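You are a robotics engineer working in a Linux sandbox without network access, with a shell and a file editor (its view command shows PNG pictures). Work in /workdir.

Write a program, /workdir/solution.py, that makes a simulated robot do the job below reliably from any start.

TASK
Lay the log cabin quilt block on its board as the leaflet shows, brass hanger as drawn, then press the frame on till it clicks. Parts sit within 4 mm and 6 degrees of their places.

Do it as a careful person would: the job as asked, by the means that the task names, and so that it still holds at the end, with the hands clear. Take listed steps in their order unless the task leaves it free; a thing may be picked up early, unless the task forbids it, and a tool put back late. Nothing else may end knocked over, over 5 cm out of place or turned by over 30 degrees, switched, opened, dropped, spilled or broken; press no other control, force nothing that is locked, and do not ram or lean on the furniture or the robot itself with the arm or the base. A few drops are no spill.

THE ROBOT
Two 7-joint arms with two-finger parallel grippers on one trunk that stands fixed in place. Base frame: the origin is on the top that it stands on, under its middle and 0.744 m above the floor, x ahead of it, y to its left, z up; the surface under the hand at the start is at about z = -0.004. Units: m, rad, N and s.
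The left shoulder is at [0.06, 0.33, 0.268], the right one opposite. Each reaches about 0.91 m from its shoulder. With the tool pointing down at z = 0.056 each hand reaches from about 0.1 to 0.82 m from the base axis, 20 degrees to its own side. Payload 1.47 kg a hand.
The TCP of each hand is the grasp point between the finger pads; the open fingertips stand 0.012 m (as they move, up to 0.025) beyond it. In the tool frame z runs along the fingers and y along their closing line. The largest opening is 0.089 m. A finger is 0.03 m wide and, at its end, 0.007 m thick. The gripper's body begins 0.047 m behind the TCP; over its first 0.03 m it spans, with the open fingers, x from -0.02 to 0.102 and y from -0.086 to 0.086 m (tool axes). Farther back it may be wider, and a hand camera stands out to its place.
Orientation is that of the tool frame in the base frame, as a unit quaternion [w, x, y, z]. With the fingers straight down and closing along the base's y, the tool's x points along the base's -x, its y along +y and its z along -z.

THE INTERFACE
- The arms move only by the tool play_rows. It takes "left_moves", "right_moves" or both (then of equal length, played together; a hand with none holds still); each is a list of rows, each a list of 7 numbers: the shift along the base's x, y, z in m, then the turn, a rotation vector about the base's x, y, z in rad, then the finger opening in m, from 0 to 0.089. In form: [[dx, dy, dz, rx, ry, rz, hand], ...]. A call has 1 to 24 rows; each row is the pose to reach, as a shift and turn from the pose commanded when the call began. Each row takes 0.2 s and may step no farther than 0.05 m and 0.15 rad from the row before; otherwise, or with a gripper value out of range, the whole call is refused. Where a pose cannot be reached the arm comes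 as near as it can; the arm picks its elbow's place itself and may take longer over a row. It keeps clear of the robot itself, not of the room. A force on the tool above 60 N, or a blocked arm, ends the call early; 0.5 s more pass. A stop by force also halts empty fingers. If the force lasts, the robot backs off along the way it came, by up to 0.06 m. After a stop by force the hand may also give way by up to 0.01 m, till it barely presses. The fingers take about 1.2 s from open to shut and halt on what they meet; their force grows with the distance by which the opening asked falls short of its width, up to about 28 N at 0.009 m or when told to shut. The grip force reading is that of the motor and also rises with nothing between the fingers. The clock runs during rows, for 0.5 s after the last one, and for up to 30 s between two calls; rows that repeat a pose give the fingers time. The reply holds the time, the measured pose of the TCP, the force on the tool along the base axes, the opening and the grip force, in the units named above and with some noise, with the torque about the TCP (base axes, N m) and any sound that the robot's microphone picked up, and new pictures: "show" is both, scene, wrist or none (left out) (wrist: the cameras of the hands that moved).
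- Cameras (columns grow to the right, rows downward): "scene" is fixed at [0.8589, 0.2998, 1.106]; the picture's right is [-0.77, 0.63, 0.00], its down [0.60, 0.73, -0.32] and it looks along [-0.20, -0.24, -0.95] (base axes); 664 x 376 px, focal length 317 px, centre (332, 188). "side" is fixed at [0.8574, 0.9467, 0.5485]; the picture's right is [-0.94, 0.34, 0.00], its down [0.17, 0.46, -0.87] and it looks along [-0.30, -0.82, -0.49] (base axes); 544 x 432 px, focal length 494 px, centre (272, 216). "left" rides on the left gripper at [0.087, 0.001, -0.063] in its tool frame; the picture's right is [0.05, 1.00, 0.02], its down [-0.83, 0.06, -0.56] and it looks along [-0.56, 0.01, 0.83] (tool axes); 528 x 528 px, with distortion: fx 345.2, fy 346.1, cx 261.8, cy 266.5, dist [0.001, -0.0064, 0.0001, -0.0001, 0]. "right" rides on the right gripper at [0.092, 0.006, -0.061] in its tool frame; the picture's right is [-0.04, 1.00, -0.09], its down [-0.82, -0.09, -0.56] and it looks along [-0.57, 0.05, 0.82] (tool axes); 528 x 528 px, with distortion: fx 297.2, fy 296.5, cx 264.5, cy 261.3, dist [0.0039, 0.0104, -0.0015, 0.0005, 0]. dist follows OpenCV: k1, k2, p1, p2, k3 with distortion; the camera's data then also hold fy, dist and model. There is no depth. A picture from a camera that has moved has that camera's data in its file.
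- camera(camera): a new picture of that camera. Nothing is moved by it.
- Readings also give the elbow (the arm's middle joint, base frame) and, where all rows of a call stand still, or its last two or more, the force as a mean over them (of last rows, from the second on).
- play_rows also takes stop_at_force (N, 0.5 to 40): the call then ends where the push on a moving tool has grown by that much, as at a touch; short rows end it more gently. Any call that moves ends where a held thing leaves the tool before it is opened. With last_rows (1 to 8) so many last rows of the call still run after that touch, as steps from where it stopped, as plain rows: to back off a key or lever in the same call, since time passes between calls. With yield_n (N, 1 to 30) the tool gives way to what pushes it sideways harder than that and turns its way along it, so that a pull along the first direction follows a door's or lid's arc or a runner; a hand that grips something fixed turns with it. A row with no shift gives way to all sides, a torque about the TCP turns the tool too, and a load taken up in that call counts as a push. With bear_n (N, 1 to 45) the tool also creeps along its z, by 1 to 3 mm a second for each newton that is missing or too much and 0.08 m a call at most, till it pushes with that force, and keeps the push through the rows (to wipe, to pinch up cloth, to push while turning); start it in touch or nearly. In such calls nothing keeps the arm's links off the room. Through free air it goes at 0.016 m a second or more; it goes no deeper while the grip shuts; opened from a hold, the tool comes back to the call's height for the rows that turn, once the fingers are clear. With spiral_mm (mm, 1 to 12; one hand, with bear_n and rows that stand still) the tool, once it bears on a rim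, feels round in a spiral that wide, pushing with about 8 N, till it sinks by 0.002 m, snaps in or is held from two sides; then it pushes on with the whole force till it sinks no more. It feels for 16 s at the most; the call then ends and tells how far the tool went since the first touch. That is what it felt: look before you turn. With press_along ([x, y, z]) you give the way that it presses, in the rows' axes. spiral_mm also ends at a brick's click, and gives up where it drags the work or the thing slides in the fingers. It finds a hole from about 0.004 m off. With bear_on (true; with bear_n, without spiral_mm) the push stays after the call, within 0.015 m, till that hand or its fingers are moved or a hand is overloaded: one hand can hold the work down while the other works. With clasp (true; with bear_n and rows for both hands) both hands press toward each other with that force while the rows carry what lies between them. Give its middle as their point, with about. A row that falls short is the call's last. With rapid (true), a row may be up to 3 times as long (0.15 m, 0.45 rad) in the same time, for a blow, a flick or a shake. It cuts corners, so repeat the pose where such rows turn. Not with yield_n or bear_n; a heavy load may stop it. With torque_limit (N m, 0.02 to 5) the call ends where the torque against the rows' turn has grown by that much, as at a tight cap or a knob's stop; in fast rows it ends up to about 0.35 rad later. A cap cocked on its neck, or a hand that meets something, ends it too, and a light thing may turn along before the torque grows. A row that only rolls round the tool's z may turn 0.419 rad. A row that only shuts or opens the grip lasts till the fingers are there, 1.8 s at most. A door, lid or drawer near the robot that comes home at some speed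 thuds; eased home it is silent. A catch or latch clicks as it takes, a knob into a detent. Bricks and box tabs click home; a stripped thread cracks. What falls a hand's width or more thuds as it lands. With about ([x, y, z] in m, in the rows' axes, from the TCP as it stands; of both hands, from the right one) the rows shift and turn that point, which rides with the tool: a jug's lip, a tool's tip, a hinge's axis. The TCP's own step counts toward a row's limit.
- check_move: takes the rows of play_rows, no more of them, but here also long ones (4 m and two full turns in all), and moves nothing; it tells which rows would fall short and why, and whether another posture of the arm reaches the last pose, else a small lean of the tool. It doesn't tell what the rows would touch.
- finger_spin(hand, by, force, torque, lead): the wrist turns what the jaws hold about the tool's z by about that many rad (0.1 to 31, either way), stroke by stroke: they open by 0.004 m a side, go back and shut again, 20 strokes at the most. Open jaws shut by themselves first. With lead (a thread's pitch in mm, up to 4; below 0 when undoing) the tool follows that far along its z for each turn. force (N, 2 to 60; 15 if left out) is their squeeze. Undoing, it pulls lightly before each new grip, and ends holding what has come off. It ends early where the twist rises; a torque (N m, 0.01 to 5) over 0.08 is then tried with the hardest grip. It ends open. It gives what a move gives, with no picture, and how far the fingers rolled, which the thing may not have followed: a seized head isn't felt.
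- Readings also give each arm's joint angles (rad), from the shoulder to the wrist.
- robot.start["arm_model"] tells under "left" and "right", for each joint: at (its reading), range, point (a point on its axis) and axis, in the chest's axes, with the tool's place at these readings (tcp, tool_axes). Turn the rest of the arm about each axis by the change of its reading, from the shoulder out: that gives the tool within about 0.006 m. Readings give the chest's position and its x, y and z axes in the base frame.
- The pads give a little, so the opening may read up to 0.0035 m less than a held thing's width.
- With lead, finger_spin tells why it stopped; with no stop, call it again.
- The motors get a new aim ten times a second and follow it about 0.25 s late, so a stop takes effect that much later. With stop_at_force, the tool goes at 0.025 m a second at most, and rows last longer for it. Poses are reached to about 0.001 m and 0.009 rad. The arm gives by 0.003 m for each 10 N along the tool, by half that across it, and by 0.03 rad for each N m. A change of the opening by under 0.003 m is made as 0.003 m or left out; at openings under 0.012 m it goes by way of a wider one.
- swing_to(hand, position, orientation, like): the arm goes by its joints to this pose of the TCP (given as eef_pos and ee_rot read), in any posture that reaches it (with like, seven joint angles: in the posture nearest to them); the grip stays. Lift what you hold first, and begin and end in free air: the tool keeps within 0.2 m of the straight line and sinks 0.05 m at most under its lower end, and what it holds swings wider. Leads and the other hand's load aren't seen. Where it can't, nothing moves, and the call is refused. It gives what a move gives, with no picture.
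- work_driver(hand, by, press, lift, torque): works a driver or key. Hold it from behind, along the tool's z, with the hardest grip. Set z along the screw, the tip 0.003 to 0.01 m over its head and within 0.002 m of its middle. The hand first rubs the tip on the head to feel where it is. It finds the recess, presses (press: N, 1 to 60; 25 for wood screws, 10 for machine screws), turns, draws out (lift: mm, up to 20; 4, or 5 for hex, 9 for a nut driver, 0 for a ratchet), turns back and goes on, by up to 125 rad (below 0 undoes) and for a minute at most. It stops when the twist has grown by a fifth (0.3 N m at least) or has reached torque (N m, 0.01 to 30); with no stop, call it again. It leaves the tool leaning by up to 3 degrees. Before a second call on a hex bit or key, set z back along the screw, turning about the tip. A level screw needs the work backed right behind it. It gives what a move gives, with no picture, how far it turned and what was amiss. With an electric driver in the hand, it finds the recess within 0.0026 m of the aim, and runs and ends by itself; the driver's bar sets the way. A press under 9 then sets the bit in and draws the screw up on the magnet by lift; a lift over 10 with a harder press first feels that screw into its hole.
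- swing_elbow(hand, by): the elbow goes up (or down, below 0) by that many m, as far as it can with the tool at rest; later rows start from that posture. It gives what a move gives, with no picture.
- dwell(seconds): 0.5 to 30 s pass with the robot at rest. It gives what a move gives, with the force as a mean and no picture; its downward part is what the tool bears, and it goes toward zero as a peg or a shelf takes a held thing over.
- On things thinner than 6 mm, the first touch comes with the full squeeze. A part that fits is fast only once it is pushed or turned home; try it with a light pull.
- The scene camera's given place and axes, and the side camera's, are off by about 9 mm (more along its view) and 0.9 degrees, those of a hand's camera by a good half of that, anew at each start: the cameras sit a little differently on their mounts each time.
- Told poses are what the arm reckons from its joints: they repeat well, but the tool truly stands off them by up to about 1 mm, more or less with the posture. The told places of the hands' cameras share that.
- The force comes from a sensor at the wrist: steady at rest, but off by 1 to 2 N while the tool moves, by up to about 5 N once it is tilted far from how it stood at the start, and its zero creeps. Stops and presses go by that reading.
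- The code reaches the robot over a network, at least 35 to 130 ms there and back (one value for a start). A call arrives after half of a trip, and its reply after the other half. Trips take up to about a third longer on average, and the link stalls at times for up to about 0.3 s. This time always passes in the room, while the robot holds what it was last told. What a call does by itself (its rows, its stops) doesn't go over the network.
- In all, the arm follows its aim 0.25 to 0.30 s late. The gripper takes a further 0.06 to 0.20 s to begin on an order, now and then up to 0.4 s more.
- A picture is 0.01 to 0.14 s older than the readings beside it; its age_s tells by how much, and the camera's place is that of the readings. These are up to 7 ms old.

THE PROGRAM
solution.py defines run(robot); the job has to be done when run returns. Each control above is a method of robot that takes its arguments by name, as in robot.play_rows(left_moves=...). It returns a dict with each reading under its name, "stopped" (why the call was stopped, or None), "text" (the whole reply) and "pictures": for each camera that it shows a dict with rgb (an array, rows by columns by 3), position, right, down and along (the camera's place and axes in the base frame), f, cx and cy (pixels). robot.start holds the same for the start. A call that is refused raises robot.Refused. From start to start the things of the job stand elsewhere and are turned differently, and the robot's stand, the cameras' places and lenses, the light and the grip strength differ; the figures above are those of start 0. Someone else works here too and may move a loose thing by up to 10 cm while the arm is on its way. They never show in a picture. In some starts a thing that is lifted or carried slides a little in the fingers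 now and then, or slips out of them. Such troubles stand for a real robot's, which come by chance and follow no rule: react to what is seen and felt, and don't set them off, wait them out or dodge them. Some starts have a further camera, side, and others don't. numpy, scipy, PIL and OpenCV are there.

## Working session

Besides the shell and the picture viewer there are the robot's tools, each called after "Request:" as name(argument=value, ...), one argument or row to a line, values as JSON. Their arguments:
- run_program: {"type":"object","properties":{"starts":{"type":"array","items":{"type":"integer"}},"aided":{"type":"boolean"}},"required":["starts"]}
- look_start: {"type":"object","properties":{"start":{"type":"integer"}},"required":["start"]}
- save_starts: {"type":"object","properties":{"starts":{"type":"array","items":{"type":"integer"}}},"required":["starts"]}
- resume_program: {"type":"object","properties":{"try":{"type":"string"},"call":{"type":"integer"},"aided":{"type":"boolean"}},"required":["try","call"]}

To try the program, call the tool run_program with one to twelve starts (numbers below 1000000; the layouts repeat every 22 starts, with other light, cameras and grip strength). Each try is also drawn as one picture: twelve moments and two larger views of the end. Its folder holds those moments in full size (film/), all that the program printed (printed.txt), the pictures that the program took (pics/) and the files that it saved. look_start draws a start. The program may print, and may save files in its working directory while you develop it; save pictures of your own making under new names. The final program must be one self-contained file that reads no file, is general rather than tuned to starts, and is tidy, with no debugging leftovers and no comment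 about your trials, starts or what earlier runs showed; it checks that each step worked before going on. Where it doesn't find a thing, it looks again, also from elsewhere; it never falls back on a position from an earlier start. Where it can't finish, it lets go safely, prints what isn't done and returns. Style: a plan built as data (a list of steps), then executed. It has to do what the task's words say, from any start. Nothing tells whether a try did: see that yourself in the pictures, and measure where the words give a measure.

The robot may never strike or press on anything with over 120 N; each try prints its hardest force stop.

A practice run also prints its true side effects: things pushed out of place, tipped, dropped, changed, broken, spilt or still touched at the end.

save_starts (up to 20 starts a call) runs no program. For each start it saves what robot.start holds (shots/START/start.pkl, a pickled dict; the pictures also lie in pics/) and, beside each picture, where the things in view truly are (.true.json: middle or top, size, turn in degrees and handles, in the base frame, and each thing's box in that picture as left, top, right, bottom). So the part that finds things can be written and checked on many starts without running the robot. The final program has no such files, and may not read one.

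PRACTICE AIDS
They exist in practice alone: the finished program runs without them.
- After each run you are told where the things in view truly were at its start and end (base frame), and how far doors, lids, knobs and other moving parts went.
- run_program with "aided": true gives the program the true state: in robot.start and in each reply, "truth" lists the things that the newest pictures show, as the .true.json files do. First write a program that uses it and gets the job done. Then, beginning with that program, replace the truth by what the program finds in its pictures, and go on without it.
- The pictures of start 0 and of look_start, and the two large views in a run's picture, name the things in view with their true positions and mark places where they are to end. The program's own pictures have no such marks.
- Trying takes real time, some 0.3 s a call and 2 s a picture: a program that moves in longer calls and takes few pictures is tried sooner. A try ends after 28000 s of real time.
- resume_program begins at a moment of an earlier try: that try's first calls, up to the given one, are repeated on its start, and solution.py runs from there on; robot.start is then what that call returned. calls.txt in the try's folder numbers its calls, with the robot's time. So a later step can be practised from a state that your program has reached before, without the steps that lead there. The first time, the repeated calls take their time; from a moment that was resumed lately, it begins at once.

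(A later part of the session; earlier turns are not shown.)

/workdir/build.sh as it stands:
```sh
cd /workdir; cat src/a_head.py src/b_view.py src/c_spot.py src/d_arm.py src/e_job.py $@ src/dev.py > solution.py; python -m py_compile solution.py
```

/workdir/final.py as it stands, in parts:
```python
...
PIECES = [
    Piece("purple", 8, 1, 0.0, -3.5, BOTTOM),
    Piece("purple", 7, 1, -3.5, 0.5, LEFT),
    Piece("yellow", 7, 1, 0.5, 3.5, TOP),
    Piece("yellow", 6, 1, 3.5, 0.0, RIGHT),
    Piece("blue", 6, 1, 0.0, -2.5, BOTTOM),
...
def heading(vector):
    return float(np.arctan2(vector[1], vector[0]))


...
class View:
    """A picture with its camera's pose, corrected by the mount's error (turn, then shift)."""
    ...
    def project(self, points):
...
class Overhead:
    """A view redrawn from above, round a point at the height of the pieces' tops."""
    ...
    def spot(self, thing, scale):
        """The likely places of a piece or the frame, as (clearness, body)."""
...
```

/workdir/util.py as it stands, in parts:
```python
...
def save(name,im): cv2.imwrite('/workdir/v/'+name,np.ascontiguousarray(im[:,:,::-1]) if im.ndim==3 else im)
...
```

```bash
cd /workdir && sed -n '421,$p' src/e_job.py; cat src/dev.py; cat res.py; ls runs/035_start104/pics | tail -8; ls runs/035_start104/film
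```

```text
        arm.shift(back, pace=0.01)

    def carry_home(self):
        arm, body, home, self.home = self.arm, self.arm.load, self.home, None
        yaw = heading(home.axes[:, 0])
        yaw = body.yaw + wrap(yaw - body.yaw, np.pi / 2) if body.thing == "frame" else arm.easy_yaw(home.position, yaw)
        above = Pose(at_height(home.position, max(body.position[2], self.table + FLOOR + CARRY)), turned(Z * yaw))
        arm.shift(Z * (above.position[2] - body.position[2]), pace=0.015)
        arm.move(arm.holding_at(above), pace=0.03, rest=1)
        if self.held_on_side():
            rolled = [arm.holding_at(tilted(above, above.position, roll * above.axes[:, 0], 0))
                      for roll in (TIP_OVER, -TIP_OVER)]
            inward, outward = sorted(rolled, key=arm.stretch)
            print("   tip", arm.stretch(inward), arm.stretch(outward))  # DEV
            arm.move(outward if arm.stretch(outward) < 0.97 else inward, rest=1)

    def put_down(self):
        """Set the held thing down flat at its home; if the way there has failed once, right where it is."""
        arm = self.arm
        if self.home:
            self.carry_home()
        arm.lower(arm.load.position[2] - self.table + 0.003)
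        print("   put", arm.load.position - Z * self.table)  # DEV
        self.release()

    def make_room(self, body):
        """Slide a thing away from what a finger has landed on: by its side, or every third time by its top."""
        arm, grip = self.arm, grip_on(body)
        away, yaw = -unit(at_height(arm.resting_side(), 0.0)), arm.easy_yaw(grip.point, body.yaw)
        print("   room", away)  # DEV
        if self.failures % 3 == 2:
            require(arm.feel_top(grip.point, yaw, HOVER) is not None, "nothing was felt there")
            arm.drag(0.022 * away, -0.011 * away)
            return
        # With the hand leaning, a fingertip edges a higher neighbour back and dips into the gap.
        opening, above = grip.width + 0.007, grip.point + 0.009 * away + Z * 0.02
        upright = arm.tips_at(above, yaw, opening)
        arm.lift(upright.position[2])
        arm.move(tilted(upright, above - away * opening / 2, RAKE * np.cross(Z, away), 0), opening=opening, rest=2)
        for down, sideways in (0.0185, -0.009), (0.0045, 0.014):
            arm.lower(down)
            arm.push(sideways * away)
        arm.shift(Z * 0.02)

    def recover(self):
        """Get the hands off the work, and put back what is held."""
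        arm = self.arm
        if arm.held and arm.gap < grip_on(arm.load).width - 0.005:
            self.let_go()
        for hand in self.arms:
            if hand.pose.position[2] < HIGH - 0.05:
                hand.back_off()
        if arm.held:
            self.put_down()

    def start_over(self):
        self.recover()
        if self.board_lost:
            self.refind_board()

    # ---- the block

    def draw_board_near(self):
        """If a seat lies at the very end of both arms' reach, draw the board a little nearer by its rim."""
        seats = [self.seat(piece).position for piece in PIECES]
        if all(self.arm_for(seat).spare_reach(seat) > TO_SEAT for seat in seats):
            return
        arm, side = self.use(self.arm_for(self.board.position)), facing(self.board, np.pi / 2)
        inside = side.world([0, POCKET - PAD_THICK - 0.006, FLOOR + 0.003 + HOVER])
        if not self.failures and arm.feel_top(inside, arm.easy_yaw(inside, side.yaw), HOVER) is None:
            arm.push(0.032 * side.axes[:, 1])
            arm.push(-STAND_OFF * side.axes[:, 1])
        self.refind_board()

    def lay(self, piece):
        print("LAY", name(piece))  # DEV
        if self.going_in != piece:
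            self.fetch(piece)
            if not self.insert(piece):
                self.put_down()
                self.tighten_block()
                raise Trouble("it didn't go in")
            self.going_in = piece
            self.release()
        laid = self.settle(piece) and (self.looks_laid(self.look_at_board(), piece)
                                       or self.settle(piece) and shows_fabric(self.look_at_board(), self.seat(piece)))
        self.going_in = None
        require(laid, "it doesn't lie in its place")
        self.laid.append(piece)
        del self.loose[piece]

    def insert(self, piece):
        """Put the held piece in: one end first, against the wall there, then down and outward. Returns if it went."""
        arm, half = self.arm, half_size(piece) * self.scale
        yaw = arm.easy_yaw(self.seat(piece).position, self.seat(piece).yaw, np.pi / piece.width)
        wall = (THICK if self.laid else RIM_TOP - FLOOR) * self.scale
        slack = (POCKET - (8 - piece.length) * (CELL - PLAY) / 2) * self.scale - half[0]
        dipped, slope = wall - DIP, min(DIP / half[0], 0.09)
        outward = self.board.axes @ piece.out
        forward, aside = np.cross(Z, outward), np.zeros(3)

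        def over_seat(height, ahead, out=-STAND_OFF, tilt=0.0):
            seat = facing(self.seat(piece), yaw)
            return arm.holding_at(tilted(seat, seat.position + forward * half[0] - Z * half[2], -tilt * outward,
                                         height * Z + ahead * forward + out * outward + aside))

        middle = self.seat(piece).position
        inward = -min(norm(self.board.local(middle)[:2]), arm.spare_reach(middle) / 2)
        for height, out in (CARRY - FLOOR, inward), (wall + 0.012, -STAND_OFF):
            arm.move(over_seat(height, slack - STAND_OFF, out, slope), pace=0.03, rest=1)
            view = arm.look()
            self.check_grip(view)
            self.follow_board(view, screens=arm.load.boxes(0.002), least=self.eased(0.35))
        for aside in FEEL_ROUND @ self.board.axes.T:
            arm.move(over_seat(wall + 0.004, slack - STAND_OFF, tilt=slope))
            if not arm.lower(0.004 + DIP):
                break
            print("   stuck", aside * 1e3)  # DEV
            arm.push(Z * 0.003)
        else:
            return False
        arm.push((STAND_OFF + NUDGE) * forward)
        touching = (arm.pose.position - over_seat(dipped, 0.0, tilt=slope).position) @ forward
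        print("   pushed", arm.read("ft_force"), round((touching - slack) * 1e3, 2))  # DEV
        # Beside another piece, the outer finger lands on that before the held one reaches the floor.
        by_rim = piece in PIECES[:4]
        deep = DIP if by_rim else tip_length(arm.gap) + half[2] - arm.held.position[2] + 0.0015
        height = wall
        for ahead in touching - END_GAPS * min(slack, 0.0014):
            start, tilt = (height + 0.0015, 0.0) if height < dipped else (dipped, slope)
            arm.move(over_seat(start, ahead, tilt=tilt), pace=0.002, stop_at_force=FIRM)
            arm.move(over_seat(start, ahead), over_seat(-0.003, ahead), pace=0.0015, stop_at_force=TOUCH)
            height = arm.load.position[2] - self.seat(piece).position[2]
            print("   down", round(height * 1e3, 2), arm.read("ft_force"), arm.read("torque"), round((arm.aim.position - arm.pose.position) @ forward * 1e3, 2))  # DEV
            if height < deep:
                break
        if height > (RIM_TOP - FLOOR if by_rim else THICK) * self.scale - 0.002:
            return False
        arm.push(Z * 0.001)
        arm.push((STAND_OFF + NUDGE) * outward)
        return True

    def settle(self, piece):
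        """Feel whether a piece lies flat in its seat; if so, slide it snug against its outer neighbour."""
        seat, outward = self.seat(piece), self.board.axes @ piece.out
        point = grip_on(seat).point - 0.002 * outward
        top = self.arm.feel_top(point, self.arm.easy_yaw(point, seat.yaw, np.pi / piece.width), THICK)
        print("   felt", top and round((top - point[2]) * 1e3, 2))  # DEV
        flat = top is not None and abs(top - point[2]) < FELT_WITHIN
        if flat:
            self.arm.drag(STAND_OFF * outward)
        return flat

    def looks_laid(self, view, piece):
        """Whether the view shows a piece well within 4 mm and 6 degrees of its seat."""
        seat = self.seat(piece)
        body, share = refine(view, seat, LEVEL, screens=self.block_boxes(-0.001, piece) + self.board.boxes(-0.001))
        print("   laid", round(share, 2), seat.local(body.position)[:2] * 1e3, round(wrap(body.yaw - seat.yaw), 4))  # DEV
        return (share > 0.2 and (abs(seat.local(body.position)[:2]) < [0.003, 0.002]).all()
                and abs(wrap(body.yaw - seat.yaw)) < np.radians(4) and shows_fabric(view, body))

    def tighten_block(self):
        self.use(self.arm_for(self.board.position))
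        for piece in self.laid[-4:]:
            self.look_at_board()
            self.settle(piece)

    def check_block(self):
        """Look the whole block over, and lay again what has been taken from it."""
        self.refind_board()
        view = self.look_at_board()
        self.laid = [piece for piece in self.laid if self.looks_laid(view, piece) or self.settle(piece)]
        for piece in PIECES:
            if piece not in self.laid:
                self.lay(piece)

    # ---- the frame

    def set_frame(self):
        print("LAY frame")  # DEV
        if self.going_in != "frame":
            self.fetch("frame")
            self.hook_frame()
            self.going_in = "frame"
            self.release()
        frame = self.see_frame()
        seated = frame and all(map(self.bar_is_down, quarter_turns(frame)))
        self.going_in = None
        require(seated, "it doesn't sit round the rim")

    def hook_frame(self):
        """Hook a far corner of the held frame over the board's rim, draw it in, and let the frame down level."""
        arm, yaw = self.arm, self.arm.load.yaw
        rim, dip, slope, drawn_in = (RIM_TOP - FLOOR) * self.scale, 0.005, 0.04, -0.0018

        def over_seat(height, out, tilt=0.0):
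            seat = facing(self.seat("frame"), yaw)
            corner = seat.axes @ (X - Y)
            return arm.holding_at(tilted(seat, seat.world(RIM_OUT * (X - Y)), tilt * np.cross(Z, corner),
                                         height * Z + out * corner))

        arm.move(over_seat(CARRY, 0.0), pace=0.02, rest=1)
        view = arm.look()
        frame, share = refine(view, arm.load, IN_GRIP, (5, 2))
        print("   carried", round(share, 2), arm.load.local(frame.position) * 1e3, rotvec(arm.load.axes.T @ frame.axes))  # DEV
        require(share > self.eased(0.5), "it slid in the fingers")
        arm.held = frame.relative_to(arm.pose)
        self.board_lost = sum(shows_fabric(view, self.seat(piece)) for piece in PIECES[-5:]) < 3
        require(not self.board_lost, "the board isn't where it was")
        for hand in self.arms:
            hand.clicked = False
        arm.move(over_seat(rim + 0.012, STAND_OFF, slope), pace=0.01)
        require(not arm.lower(0.012 + dip), "its corner didn't go over the rim")
        arm.move(over_seat(rim - dip, drawn_in, slope), pace=0.001, stop_at_force=FIRM)
        print("   drawn", arm.read("ft_force"))  # DEV
        arm.move(over_seat(rim - dip, drawn_in), over_seat(0.0, drawn_in), pace=0.001, stop_at_force=TOUCH)
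        print("   down", self.seat("frame").local(arm.load.position) * 1e3, arm.load.axes[2])  # DEV

    def bar_is_down(self, frame):
        point = grip_on(frame).point
        top = self.arm.feel_top(point, self.arm.easy_yaw(point, frame.yaw), 0.02)
        print("   bar", top and round((top - point[2]) * 1e3, 2))  # DEV
        return top is not None and abs(top - point[2]) < 0.004

    def see_frame(self):
        """The frame on the board, at the height of its seat; None if it doesn't show there."""
        seat = self.seat("frame")
        view = self.arm.look_at(seat.position, self.arm.bearing(seat.position), 0.27, slant=0.5)
        guesses = seat, spot_square(view, "frame", seat.position, 0.12, self.scale)[1]
        frame, share = max((refine(view, search(view, guess, 0.008, 0.04), LEVEL) for guess in guesses),
                           key=lambda fit: fit[1])
        print("   frame", round(share, 2), seat.local(frame.position) * 1e3)  # DEV
        return frame if share > self.eased(0.3) else None

    def press_frame(self):
        """Press on two opposite sides at once, harder and harder till it clicks."""
        frame = self.see_frame()
        require(frame, "the frame doesn't show on the board")
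        spots = [frame.world([x * BAR, y * BAR, FRAME_TOP]) for x, y in product((-1, 0, 1), repeat=2) if x or y]

        def merit(pair):
            spare = min(arm.spare_reach(spot) for arm, spot in zip(self.arms, pair))
            return min(spare, TO_SEAT) + 0.02 * unit(pair[0] - pair[1])[1]

        pair = sorted(zip(spots, spots[::-1]), key=merit, reverse=True)[self.failures % 2]
        for arm, spot, splay in zip(self.arms, pair, (0.2, -0.2)):
            arm.hover(spot + Z * 0.012, heading(pair[0] - pair[1]) - np.pi / 2 + splay, 0.0)
        require(all(arm.lower(0.016) for arm in self.arms), "the frame wasn't felt")
        still = [[0.0] * 7] * 8
        for force in (5, 10, 16, 24, 34, 44):
            reply = self.robot.play_rows(left_moves=still, right_moves=still, bear_n=force)
            for arm in self.arms:
                arm.note(reply)
            print("   press", force, [(arm.read("ft_force"), (arm.tip_corners().mean(0) - spot) * 1e3) for arm, spot in zip(self.arms, pair)], reply.get("heard"))  # DEV
            if reply["stopped"] or any(arm.clicked for arm in self.arms):
                break
        self.recover()
        require(any(arm.clicked for arm in self.arms), "no click was heard")

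    def withdraw(self):
        self.recover()
        for arm in self.arms:
            arm.park()


# ---------------------------------------------------------------- the plan

Step = namedtuple("Step", "what action arguments", defaults=[()])
WITHDRAW = Step("take the hands clear", Job.withdraw)
PLAN = [
    Step("find the board and its hanger", Job.find_board),
    Step("find the parts", Job.find_parts),
    Step("bring the board within reach", Job.draw_board_near),
    *(Step(f"lay the {name(piece)}", Job.lay, (piece,)) for piece in PIECES),
    Step("check the block", Job.check_block),
    Step("set the frame on", Job.set_frame),
    Step("press the frame till it clicks", Job.press_frame),
    WITHDRAW,
]


def carry_out(job, step):
    """Try a step until it has worked. Returns whether it did."""
    for failures in range(TRIES):
        job.failures = failures
        try:
            if failures:
                job.start_over()
            step.action(job, *step.arguments)
            checkpoint(job)  # DEV
            return True
        except (Trouble, job.robot.Refused, ValueError, cv2.error) as trouble:
            print(f"Couldn't {step.what} yet: {trouble}")
    return False


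def run(robot):
    job = Job(robot)
    for done, step in enumerate(PLAN):
        if skip(job, done): continue  # DEV
        if not carry_out(job, step):
            carry_out(job, WITHDRAW)
            print("Not done: " + "; ".join(left.what for left in PLAN[done:]))
            return
    print("The block is laid and the frame has clicked on.")

# ---- dev harness
import pickle as _pk, time as _time, builtins as _bi
class _Rec:
    def __init__(s, robot):
        s._r=robot; s.start=robot.start; s.Refused=robot.Refused; s.log=[]; s.t=0; s.truth=robot.start.get('truth')
        s._add('start',{},robot.start)
    def _add(s,name,kw,r):
        q=dict(r)
        if q.get('pictures'):
            q['pictures']={c:{**p,'rgb':cv2.imencode('.png',p['rgb'],[cv2.IMWRITE_PNG_COMPRESSION,1])[1]} for c,p in q['pictures'].items()}
            s.truth=r.get('truth')
            for p in r['pictures'].values(): p['call']=len(s.log)
        s.t=r.get('time',s.t); s.log.append((name,kw,q))
    def __getattr__(s,name):
        f=getattr(s._r,name)
        def call(**kw):
            try: r=f(**kw)
            except s.Refused as e:
                s.log.append((name,kw,{'refused':str(e)})); raise
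            s._add(name,kw,r); return r
        return call
_f=lambda b:(tuple(b.thing) if not isinstance(b.thing,str) else b.thing,b.position,b.axes,b.scale)
_g=lambda t:Body(t[0] if isinstance(t[0],str) else Piece(*t[0]),*t[1:])
_step=[0,0]
def checkpoint(job):
    _pk.dump(dict(board=_f(job.board),loose=[_f(b) for b in job.loose.values()],laid=len(job.laid),arms=[(a.mount,a.parked,a.opening,tuple(a.aim)) for a in job.arms],t=job.robot.t,step=_step[0],arm=job.arms.index(job.arm),area=job.work_area and job.work_area.points,pose=job.arm.pose.position),open(f'ck{len(job.robot.log)-1}.pkl','wb'))
def restore(job,d):
    job.board=_g(d['board']); job.loose={b.thing:b for b in map(_g,d['loose'])}; job.laid=PIECES[:d['laid']]; job.arm=job.arms[d['arm']]
    job.first_seen=dict(job.loose)
    if d['area'] is not None: job.work_area=Delaunay(d['area'])
    for a,x in zip(job.arms,d['arms']): a.mount,a.parked,a.opening=x[:3]; a.aim=Pose(*x[3])
    _step[1]=d['step']+1
def resume(job):
    f=min(eval(open('/workdir/resume.txt').read()),key=lambda c:norm(np.concatenate([a.pose.position for a in job.arms])-c[1]))[0]; d=_pk.load(open('/workdir/runs/'+f,'rb'))
    print('resume',f); restore(job,d)
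    for a in job.arms:
        if distance(a.aim,a.pose)>.004: a.aim=a.pose; a.parked=False
        a.opening=a.gap
    for a in job.arms: print('MOUNT',a.side,a.mount)
def skip(job,k):
    if k==0 and job.robot.t>5: resume(job)
    _step[0]=k; return k<_step[1]
_run=run
def run(robot):
    global print, refine
    rec=_Rec(robot); t0=_time.time()
    np.set_printoptions(precision=4,suppress=True,linewidth=200)
    print=lambda *a: _bi.print(f'[{len(rec.log)-1} {rec.t:.0f}s]',*a,file=open('dbg.txt','a'))
    fits=[]; _refine=refine
    def refine(view,body,*a,**k):
        b,q=_refine(view,body,*a,**k); fits.append((view.picture.get('call'),b.thing if isinstance(b.thing,str) else tuple(b.thing),b.position,b.axes,b.scale,q,body.position,body.axes)); return b,q
    try: _run(rec)
    except Trouble as e: print('TROUBLE',e)
    finally:
        _pk.dump(fits,open('fits.pkl','wb')); _pk.dump(rec.log,open('log.pkl','wb')); _bi.print('MB',__import__('resource').getrusage(0).ru_maxrss//1024,'real',round(_time.time()-t0),open('dbg.txt').read().count('Couldn'),open('dbg.txt').read().split('\n')[-2][:70])
"res.py RUN CALL ... : writes resume.txt"
import sys,pickle,glob,re
o=[]
for run,call in zip(sys.argv[1::2],map(int,sys.argv[2::2])):
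    L=pickle.load(open(f'runs/{run}/log.pkl','rb')); r=next(L[k][2] for k in range(call,0,-1) if 'left_eef_pos' in L[k][2])
    k=max(n for n in (int(re.search(r'ck(\d+)',f)[1]) for f in glob.glob(f'runs/{run}/ck*.pkl')) if n<=call)
    o.append((f'{run}/ck{k}.pkl',list(r['left_eef_pos'])+list(r['right_eef_pos'])))
open('resume.txt','w').write(repr(o)); print(o)
581_left.json
581_left.png
584_left.json
584_left.png
586_left.json
586_left.png
605_left.json
605_left.png
00_0s.png
01_35s.png
02_61s.png
03_97s.png
04_169s.png
05_238s.png
06_295s.png
07_410s.png
08_568s.png
09_737s.png
10_819s.png
11_911s.png
```

```bash
cd /workdir && cat > solution.py <<'E'
def run(robot):
    print(robot.start["text"])
    print(robot.start["arm_model"]["left"])
    robot.camera(camera="scene")
    robot.camera(camera="left")
E
cat runs/035_start104/pics/605_left.json | head -c 900
```

```text
{"position": [0.6421, 0.3177, 0.1987], "right": [0.9341, -0.3538, 0.0476], "down": [-0.3224, -0.7786, 0.5384], "along": [-0.1534, -0.5182, -0.8413], "f": 342.0, "cx": 266.2, "cy": 260.8, "fy": 343.3, "dist": [0.027, -0.0134, 0.0032, -0.0008, 0], "model": "radial", "age_s": 0.025}
```

Request:
resume_program(
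  try="035_start104",
  call=555,
  aided=true,
)

```text
start 104: the program ran to its end; ended at 870 s after 2 calls; force stops 0; side effects: none; picture: runs/036_start104/film.png
truly, at the start (base frame, m): hearth square middle [0.566, -0.149, 0.012], turned -114.0 degrees; quilt strip middle [0.612, 0.76, 0.008], turned 18.0 degrees; quilt strip middle [0.694, 0.486, 0.012], turned 112.0 degrees; quilt strip middle [0.513, 0.026, 0.012], turned -124.0 degrees; quilt strip middle [0.657, -0.014, 0.012], turned 70.0 degrees; quilt strip middle [0.432, -0.092, 0.012], turned 85.0 degrees; quilt strip middle [0.622, -0.148, 0.012], turned -115.0 degrees; quilt strip middle [0.451, 0.039, 0.012], turned -98.0 degrees; quilt strip middle [0.475, -0.121, 0.012], turned 65.0 degrees; quilt strip middle [0.678, 0.645, 0.012], turned 93.0 degrees; quilt strip middle [0.598, -0.044, 0.012], turned -97.0 degrees; quilt strip middle [0.645, 0.531, 0.012], turned -83.0 degrees; quilt strip middle [0.543, -0.046, 0.012], turned -98.0 degrees; block frame middle [0.495, 0.562, 0.015], turned 7.0 degrees; strip tray middle [0.537, -0.059, 0.006], turned 79.0 degrees; backing board middle [0.599, 0.239, 0.009], turned 71.0 degrees
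truly, at the end (base frame, m): hearth square middle [0.567, -0.15, 0.012], turned -114.0 degrees; quilt strip middle [0.612, 0.76, 0.008], turned 18.0 degrees; quilt strip middle [0.587, 0.252, 0.019], turned -108.0 degrees; quilt strip middle [0.594, 0.209, 0.019], turned 162.0 degrees; quilt strip middle [0.64, 0.225, 0.019], turned -108.0 degrees; quilt strip middle [0.627, 0.28, 0.019], turned 162.0 degrees; quilt strip middle [0.569, 0.258, 0.019], turned 72.0 degrees; quilt strip middle [0.588, 0.191, 0.019], turned -18.0 degrees; quilt strip middle [0.658, 0.219, 0.019], turned -108.0 degrees; quilt strip middle [0.633, 0.297, 0.019], turned -18.0 degrees; quilt strip middle [0.551, 0.263, 0.019], turned 72.0 degrees; quilt strip middle [0.583, 0.173, 0.019], turned 162.0 degrees; quilt strip middle [0.675, 0.214, 0.019], turned 72.0 degrees; block frame middle [0.495, 0.562, 0.015], turned 7.0 degrees; leaflet middle [0.232, 0.002, 0.133], turned 73.0 degrees
time: 869.4
left_eef_pos: [0.2299, 0.1168, 0.3796]
left_ee_rot: [0.001, 0.97, -0.243, 0.001]
left_ft_force: [1.0, 0.5, -0.2]
left_torque: [-0.06, 0.11, 0.01]
left_finger_gap: 0.0887
left_finger_force: 0.1
left_joint angles: [0.866, -0.674, 0.021, 2.189, 0.012, 1.625, 0.391]
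left_elbow: [-0.033, 0.4369, 0.5301]
right_eef_pos: [0.3032, -0.7085, 0.3794]
right_ee_rot: [0.0, 0.969, -0.247, 0.002]
right_ft_force: [-0.2, -0.1, 0.2]
right_torque: [0.01, -0.02, 0.02]
right_finger_gap: 0.024
right_finger_force: 0.0
right_joint angles: [-0.03, -0.14, -0.892, 1.698, -0.105, 1.529, -0.412]
right_elbow: [0.0511, -0.3709, 0.5631]
chest position: [-0.0002, 0.0, 0.2678]
chest axes: [[1.0, 0.0001, 0.0], [-0.0001, 1.0, 0.0], [0.0, 0.0, 1.0]]
{'at': [1.58912, -0.7737, -0.98053, 2.26387, -0.62797, 1.41058, -2.25531], 'range': [[-3.05433, 3.05433], [-2.02458, 2.05949], [-3.05433, 3.05433], [-0.05236, 3.15905], [-3.05433, 3.05433], [-1.65806, 3.10669], [-3.05433, 3.05433]], 'point': [[0.06, 0.33, 0.0], [0.06, 0.33, 0.0], [0.0638, 0.5347, 0.2096], [0.107, 0.513, 0.23], [0.3626, 0.2724, 0.2379], [0.3626, 0.2724, 0.2379], [0.4108, 0.2134, 0.141]], 'axis': [[0.0, 0.0, -1.0], [0.9998, -0.0184, 0.0], [-0.0129, -0.6987, -0.7153], [0.5674, 0.5839, -0.5806], [-0.6252, 0.7644, 0.1578], [0.774, 0.6331, -0.0005], [-0.0007, 0.0017, 1.0]], 'slides': [False, False, False, False, False, False, False], 'tcp': [0.4109, 0.2132, -0.0088], 'tool_axes': [[-1.0, -0.0011, -0.0007], [-0.0011, 1.0, -0.0017], [0.0007, -0.0017, -1.0]]}
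```

```bash
cd /workdir && cat src/c_spot.py; ls runs/035_start104/pics | head -30 | tr '\n' ' '; ls runs/036_start104/pics
```

```text
# ---------------------------------------------------------------- spotting things

def plan_grid(centre, half, step, yaw=0.0):
    """A level square grid of points; columns run along the yaw."""
    span = np.arange(-half, half + step / 2, step)
    axes = turned(Z * yaw)
    return centre + span[None, :, None] * axes[:, 0] + span[:, None, None] * axes[:, 1]


def spot_square(view, thing, centre, half, scale):
    """The likeliest place of the empty board or the frame around a point on its support, with a score."""
    step = 0.004

    def sides(image, away, width, other=None):
        """Means along the four sides of a square round each point."""
        bands = cv2.blur(image, (width, 35)), cv2.blur(image if other is None else other, (35, width))
        return np.array([np.roll(band, sign * round(away * scale / step), axis)
                         for band, axis in zip(bands, (1, 0)) for sign in (1, -1)])

    def as_board(plan):
        """Thin lines on all four sides of a plain middle of the same shade."""
        light = plan[..., 2] + 0.2 * (plan[..., 1] - plan[..., 0])
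        slope_y, slope_x = np.clip(np.gradient(light), -0.1, 0.1)
        lines = sides(abs(cv2.blur(slope_x, (1, 15))), RIM_OUT, 9, abs(cv2.blur(slope_y, (15, 1))))
        shade = cv2.blur(light, (25, 25)) - sides(light, RIM_OUT, 3)
        clutter = cv2.blur(np.hypot(slope_x, slope_y), (25, 25))
        return 20 * (np.exp(np.log(lines + 1e-4).mean(0)) - clutter) - 3 * np.maximum(abs(shade) - 0.15, 0).mean(0)

    def as_frame(plan):
        """Four like bars of dark wood that stand out both ways."""
        bars = sides(plan, BAR, 3)
        contrast = np.minimum([norm(bars - sides(plan, BAR + d, 3)) for d in (-0.02, 0.02)], 0.5)
        unlike = norm(bars - bars.mean(0)).max(0) + np.maximum(norm((bars.mean(0) - WALNUT) * [1, 1, 0.5]) - 0.15, 0)
        return 2 * (contrast.mean((0, 1)) + contrast.min((0, 1)) - unlike)

    tints = tint(cv2.GaussianBlur(view.image, (0, 0), 0.7))
    best = (-np.inf, None)
    for yaw in np.arange(0, np.pi / 2, np.pi / 48):
        grid = plan_grid(centre + Z * RIM_TOP, half + 0.13, step, yaw)
        pixels = view.project(grid)
        scores = (as_frame if thing == "frame" else as_board)(view.sample(pixels, tints))
        scores[(abs(grid - centre)[..., :2].max(-1) > half) | ~view.inside(pixels, 30)] = -np.inf
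        k = np.unravel_index(scores.argmax(), scores.shape)
        if scores[k] > best[0]:
            best = float(scores[k]), Body(thing, grid[k] - Z * RIM_TOP, turned(Z * yaw), scale)
    return best


def fit_board(view, centre):
    """The empty board near a point, at the size that fits best, with the share of its outline on edges."""
    guesses = [search(view, spot_square(view, "board", centre, 0.12, scale)[1], 0.012, 0.05, 0.07) for scale in SCALES]
    return max((refine(view, search(view, guess, 0.003, 0.01, 0.02, 3), ANYHOW) for guess in guesses),
               key=lambda fit: fit[1])


def hanger_evidence(view, board):
    """How plainly the view shows a ring at the hanger's place."""
    rays = np.array([turned(Z * angle)[:, 1] for angle in np.linspace(-2, 2, 21)])
    centres = HANGER_AT + np.array(list(product(*[np.linspace(-0.002, 0.002, 5)] * 2, [0])))[:, None]
    steps = []
    for radius in HANGER_RADII:
        within, without = (tint(view.sample(view.project(board.world(centres + (radius + d) * rays))))
                           for d in (-0.0015, 0.0015))
        steps.append(np.percentile(norm(within - without), 30, axis=1))
    return float(np.min(steps, 0).max() * view.sees(board.world(HANGER_AT)))


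def turned_to_hanger(views, board):
    """The board with its y toward the hanger; None if the views leave that in doubt."""
    boards = [replace(board, axes=board.axes @ turned(Z * k * np.pi / 2)) for k in range(4)]
    evidence = [np.mean([hanger_evidence(view, b) for view in views]) for b in boards]
    print("hanger", np.array(evidence))  # DEV
    return boards[np.argmax(evidence)] if max(evidence) > 1.5 * sorted(evidence)[2] + 0.02 else None


def print_misfit(piece, deviations):
    return norm(np.log((deviations + 0.02) / np.add(FABRICS[piece.colour].print, 0.02))) / 0.25


def clearness(view, body):
    """How clearly the piece's fabric lies at this place and ends at its outline: up to 1, and 0 if not in view."""
    half = half_size(body.thing)
    grid = top_grid(half, 0.03)
    tints = tint(view.sample(view.project(body.world(grid))))
    shown = view.sees(body.world(grid))

    def covered(longer, wider):
        box = Box(body.position, body.axes, body.scale * half + [longer, wider, 0])
        return hidden(view.eye, 2 * body.world(grid) - view.eye, [box])

    top = shown & (abs(grid[:, :2]) < half[:2] - 0.0015).all(1)
    around = shown & ~covered(0.002, 0.002)
    inner = [top & (sign * grid[:, k] > half[k] - 0.009) for k in (0, 1) for sign in (1, -1)]
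    outer = [around & covered(*grown) & (sign * grid[:, k] > 0)
             for k, grown in enumerate([(0.009, -0.002), (-0.002, 0.008)]) for sign in (1, -1)]
    if min(part.sum() for part in inner + outer) < 8:
        return 0.0

    def likeness(part):
        own, other = (np.exp(-cdist(tints[part], tints[pool][::pool.sum() // 300 + 1], "sqeuclidean",
                                    w=[400, 400, 200])).mean(1) + 1e-5 for pool in (top, np.any(outer, 0)))
        return np.mean(own / (own + other))

    # A strip on its side is narrower, so the fabric may be missing along either edge.
    misfit = min(np.hypot(tint_misfit(body.thing, part.mean(0)), print_misfit(body.thing, part.std(0)))
                 for part in (tints[top & (sign * grid[:, 1] < half[1] - 0.0055)] for sign in (0, 1, -1)))
    return float(min(map(likeness, inner)) - max(map(likeness, outer)) - 0.2 * max(misfit - 3.5, 0))


def pin_down(view, guess):
    """A piece's clearness and place from a rough guess, or else from one beside it or farther along."""
    piece, fits = guess.thing, []
    offsets = [0.008 * Y] + [0.024 * k * X for k in range(1, piece.length // 3 + 1)]
    for offset in [np.zeros(3)] + [sign * offset for offset in offsets for sign in (1, -1)]:
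        turn = 1.2 * piece.width / piece.length ** 1.5 + 2 * abs(offset[0])
        rough = search(view, replace(guess, position=guess.world(offset)), 0.012, turn, steps=8)
        body = refine(view, rough, LYING)[0]
        fits.append((clearness(view, body), body))
        if fits[-1][0] > 0.7:
            break
    return max(fits, key=lambda fit: fit[0])


class Overhead:
    """A view redrawn from above, round a point at the height of the pieces' tops."""
    STEP = 0.002

    def __init__(self, view, centre, half):
        self.view, self.centre, self.half = view, centre, half
        fine = plan_grid(centre, half, self.STEP / 2)
        self.grid = fine[::2, ::2]
        colours = view.sample(view.project(fine))
        self.sharp, self.soft, self.broad = (tint(cv2.GaussianBlur(colours, (0, 0), blur)[::2, ::2])
                                             for blur in (0.7, 3.0, 4.5))
        self.plain = tint(cv2.medianBlur(colours.astype(np.uint8), 13)[::2, ::2].astype(np.float32))
        self.printed = np.sqrt(abs(cv2.blur((self.sharp - self.plain) ** 2, (11, 11))))
        self.shown = view.sees(self.grid)

    def sample(self, layer, points):
        return self.view.sample((points - self.grid[0, 0, :2]) / self.STEP, layer)

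    def guesses(self, piece, scale, count=4):
        """Rough places where a bar of the piece's size and colour stands out."""
        pattern = np.array(FABRICS[piece.colour].print)
        likely = self.shown & (tint_misfit(piece, self.broad) < 4.5) & (self.printed > 0.25 * pattern).all(-1)
        likely[::2, ::2] = likely[1::2, 1::2] = False
        tops = self.grid[likely][np.argsort(tint_misfit(piece, self.broad[likely]))[:4000]]
        if not len(tops):
            return
        long, wide, high = half_size(piece) * scale
        cells = np.linspace(0.007 - long, long - 0.007, piece.length + 2)
        rows = np.linspace(0.005 - wide, wide - 0.005, piece.width + 2)
        sides = [[(x, s * wide, 0, s) for x in cells] for s in (1, -1)]
        sides += [[(s * long, y, s, 0) for y in rows] for s in (1, -1)]
        rim = np.concatenate(sides)
        splits = np.cumsum([len(side) for side in sides])[:-1]
        sight = self.view.eye - tops
        flank = sight[:, :2] * 2 * high / (sight[:, 2:] + 2 * high)
        yaws = np.arange(0, np.pi / piece.width, np.pi / (12 + 4 * piece.length))
        scores = []
        for yaw in yaws:
            spin = turned(Z * yaw)[:2, :2]
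            border, out = tops[:, None, :2] + rim[:, :2] @ spin.T, rim[:, 2:] @ spin.T
            inner = self.sample(self.soft, border - 0.007 * out)
            outer = self.sample(self.plain, border + 0.005 * out + flank[:, None] * (flank @ out.T > 0)[..., None])
            mean = inner.mean(1, keepdims=True)
            stands_out = norm((outer - mean) * [1, 1, 0.6])
            strays = np.maximum(norm((inner - mean) * [1, 1, 0.6]) - 0.7 * norm(pattern), 0)
            edge = (stands_out - strays) / (stands_out + strays + 0.12)
            by_side = np.array([part.mean(1) for part in np.split(edge, splits, 1)])
            misfit = np.hypot(tint_misfit(piece, mean[:, 0]),
                              print_misfit(piece, self.sample(self.sharp, border - 0.007 * out).std(1)))
            scores.append(by_side.mean(0) + 0.5 * by_side.min(0) - 0.015 * misfit ** 2)
        best_yaw, best = yaws[np.argmax(scores, 0)], np.max(scores, 0)
        for _ in range(count):
            k = best.argmax()
            if best[k] > 0.1:
                yield Body(piece, tops[k] - Z * high, turned(Z * best_yaw[k]), scale)
                best[(abs((tops - tops[k]) @ turned(Z * best_yaw[k])) < [long, wide + 0.005, 1]).all(1)] = 0

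    def spot(self, thing, scale):
        """The likely places of a piece or the frame, as (clearness, body)."""
        if thing == "frame":
            score, body = spot_square(self.view, thing, self.centre - Z * THICK * scale, self.half, scale)
            if score < 0.2:
                return []
            body, share = refine(self.view, search(self.view, body, 0.012, 0.05), LYING)
            print("     square", round(score, 2), round(share, 2), body.position)  # DEV
            return [(np.sqrt(min(score, 1.0) * share), body)]
        return [pin_down(self.view, body) for body in self.guesses(thing, scale)]
000_left.json 000_left.png 000_right.json 000_right.png 000_scene.json 000_scene.png 000_side.json 000_side.png 007_left.json 007_left.png 011_left.json 011_left.png 015_left.json 015_left.png 021_right.json 021_right.png 025_right.json 025_right.png 029_right.json 029_right.png 036_left.json 036_left.png 039_left.json 039_left.png 041_left.json 041_left.png 044_left.json 044_left.png 046_left.json 046_left.png 609_scene.json
609_scene.png
610_left.json
610_left.png
```

```bash
cd /workdir && sed -n 1,75p src/b_view.py; ls *.py *.sh | tr '\n' ' '; ls shots | tr '\n' ' '; df -h . | tail -1; nproc
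```

```text
# ---------------------------------------------------------------- pictures and edge fitting

class View:
    """A picture with its camera's pose, corrected by the mount's error (turn, then shift)."""

    def __init__(self, picture, mount=np.zeros(6), screens=()):
        self.picture = picture
        self.image = picture["rgb"].astype(np.float32)
        self.screens = list(screens)
        self.remount(mount)

    def remount(self, mount):
        told = np.array([self.picture[key] for key in ("right", "down", "along")]).T
        told = turned(rotvec(told))
        self.eye = self.picture["position"] + told @ mount[3:]
        self.axes = told @ turned(mount[:3])

    def project(self, points):
        lens = self.picture
        seen = (points - self.eye) @ self.axes
        depth = np.maximum(seen[..., 2], 0.2 * norm(seen) + 1e-6)
        x, y = seen[..., 0] / depth, seen[..., 1] / depth
        k1, k2, p1, p2, k3 = lens.get("dist", np.zeros(5))
        r2 = x * x + y * y
        gain = 1 + r2 * (k1 + np.minimum(r2, 2) * (k2 + np.minimum(r2, 2) * k3))
        u = x * gain + 2 * p1 * x * y + p2 * (r2 + 2 * x * x)
        v = y * gain + 2 * p2 * x * y + p1 * (r2 + 2 * y * y)
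        return np.stack([lens["f"] * u + lens["cx"], lens.get("fy", lens["f"]) * v + lens["cy"]], -1)

    def inside(self, pixels, margin=1):
        size = np.array(self.image.shape[1::-1])
        return ((pixels >= margin) & (pixels <= size - 1 - margin)).all(-1)

    def sees(self, points, screens=(), margin=1):
        shown = self.inside(self.project(points), margin)
        return shown & ~hidden(self.eye, points, [*self.screens, *screens])

    def sample(self, pixels, image=None):
        image = self.image if image is None else image
        grid = pixels.astype(np.float32).reshape(len(pixels), -1, 2)
        values = cv2.remap(image, grid, None, cv2.INTER_LINEAR, borderMode=cv2.BORDER_REPLICATE)
        return values.reshape(*pixels.shape[:-1], -1)


Outline = namedtuple("Outline", "point along normal kind")
TOP_EDGE, CREASE, FLANK_EDGE = range(3)
Marks = namedtuple("Marks", "point normal pixel rows outline")
PALE = np.array([0.2, 0.3, 0.5], np.float32)

# How freely refine() may shift, turn and rescale a body.
ANYHOW = (0.01, 0.01, 0.01, 0.02, 0.02, 0.03, 0)
LYING = (0.005, 0.005, 0.003, 0, 0, 0.05, 0)
LEVEL = (0.005, 0.005, 0, 0, 0, 0.03, 0)
IN_GRIP = (0.002, 0.001, 0.0005, 0, 0.01, 0.005, 0)


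def outline(view, body, screens=()):
    """The edge samples of a body that the view shows, with their normals in the picture."""
    shape = body.shape
    sight = body.local(view.eye) - shape.point
    a, b = (sight * shape.first).sum(1), (sight * shape.second).sum(1)
    slant = np.arctan2(b, a)
    crease = (a > 0) & (b > 0)
    round_by = np.where(crease, np.minimum(slant, 0.6), np.where(a > 0, -slant, np.pi - slant))
    point = shape.point + shape.radius[:, None] * (
        shape.first * (np.sin(round_by) - 1)[:, None] + shape.second * (np.cos(round_by) - 1)[:, None])
    keep = ((a > 0) | (b > 0)) & view.sees(body.world(point), [*screens, *body.boxes(-0.0015)], 4)
    point, along = point[keep], shape.along[keep]
    inward = -np.where((a > 0)[:, None], shape.second, shape.first)[keep]
    here, ahead, within = (view.project(body.world(point + 0.001 * step)) for step in (0, along, inward))
    normal = unit((ahead - here)[:, ::-1] * [1, -1])
    normal *= np.sign((normal * (within - here)).sum(1))[:, None]
    kind = np.where(crease, CREASE, np.where((a > 0) & (shape.first[:, 2] > 0), TOP_EDGE, FLANK_EDGE))
    return Outline(point, along, normal, kind[keep])
base.py build.sh calls.py d.sh ed.py final.py final.sh fits.py geo0.py geo1.py lf.py margins.py mkdata.py mont.py res.py score.py show.py slim.sh solution.py t1.py t2.py t3.py t_cal.py t_cal2.py t_cal3.py t_cal4.py t_close.py t_clr.py t_down.py t_down2.py t_felt.py t_fol.py t_fol2.py t_gap.py t_hole.py t_hov.py t_hov2.py t_leaf.py t_map.py t_out.py t_pc.py t_pic.py t_pick.py t_reach.py t_rel.py t_side.py t_slip.py t_snd.py t_sq.py t_tum.py t_y.py t_y2.py t_y3.py tab.py tr.py tro.sh tt.py util.py 0 1 10 11 12 13 14 15 16 17 18 19 2 20 21 22 23 24 25 26 27 28 29 3 30 31 32 33 34 35 36 37 38 39 4 40 41 5 6 7 8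 9 /dev/vda        252G   11G   71G  13% /
2
```

```bash
cd /workdir && sh build.sh; cat > t_sv.py <<'E'
import sys,json,glob,numpy as np,cv2
from PIL import Image
import final as S
def load(p):
    d=json.load(open(p[:-4]+'.json')); d={k:(np.array(v) if isinstance(v,list) else v) for k,v in d.items()}; d['rgb']=np.array(Image.open(p).convert('RGB')); return d
if __name__=='__main__':
    run=sys.argv[1]; ps=sorted(glob.glob(f'runs/{run}/pics/*.png'))[4:10]
    ims=[]
    for p in ps:
        v=S.View(load(p)); sh=np.array([.06,.33 if 'left' in p else -.33,0]); b=S.heading(v.eye-sh)
        c=sh+0.5*np.array([np.cos(b),np.sin(b),0]); c[2]=0.02
        o=S.Overhead(v,c,.36); im=v.picture['rgb'].copy()
        for sc,body in o.spot(S.PIECES[11],float(sys.argv[2])):
            print(p[-13:],round(sc,2),body.position.round(3))
            u=v.project(body.position).astype(int); cv2.circle(im,tuple(map(int,u)),18,(255,0,0),1); cv2.putText(im,f'{sc:.2f}',(int(u[0])+18,int(u[1])),0,.5,(255,0,0),1)
        ims.append(im)
    Image.fromarray(np.vstack([np.hstack(ims[:3]),np.hstack(ims[3:])])).save('v/a.png')
E
python t_sv.py 035_start104 0.95; python -c "
from PIL import Image
a=Image.open('runs/036_start104/pics/609_scene.png');b=Image.open('runs/036_start104/pics/610_left.png')
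c=Image.new('RGB',(a.width+b.width,528));c.paste(a,(0,0));c.paste(b,(a.width,0));c.save('v/b.png')"
```

```text
/007_left.png 0.02 [0.693 0.5   0.01 ]
/007_left.png 0.57 [0.612 0.766 0.007]
/007_left.png 0.0 [0.126 0.319 0.013]
/007_left.png 0.04 [0.132 0.35  0.013]
/011_left.png 0.24 [ 0.323 -0.013  0.013]
/011_left.png 0.73 [0.228 0.123 0.012]
/011_left.png 0.07 [0.695 0.501 0.009]
/011_left.png 0.02 [0.379 0.122 0.013]
/015_left.png 0.05 [0.308 0.153 0.014]
/015_left.png 0.38 [0.245 0.288 0.013]
/015_left.png 0.67 [0.271 0.221 0.012]
/015_left.png 0.41 [ 0.251 -0.017  0.015]
021_right.png 0.01 [ 0.483 -0.345  0.014]
021_right.png 0.16 [ 0.179 -0.389  0.012]
021_right.png 0.22 [ 0.124 -0.411  0.013]
021_right.png -0.07 [ 0.303 -0.386  0.012]
025_right.png 0.12 [ 0.296 -0.099  0.012]
025_right.png 0.16 [ 0.384 -0.075  0.011]
025_right.png -0.01 [ 0.273 -0.157  0.014]
025_right.png 0.1 [0.343 0.054 0.013]
029_right.png 0.7 [0.263 0.177 0.011]
029_right.png 0.08 [0.242 0.241 0.013]
029_right.png 0.12 [0.108 0.204 0.012]
029_right.png 0.19 [ 0.232 -0.044  0.014]
```

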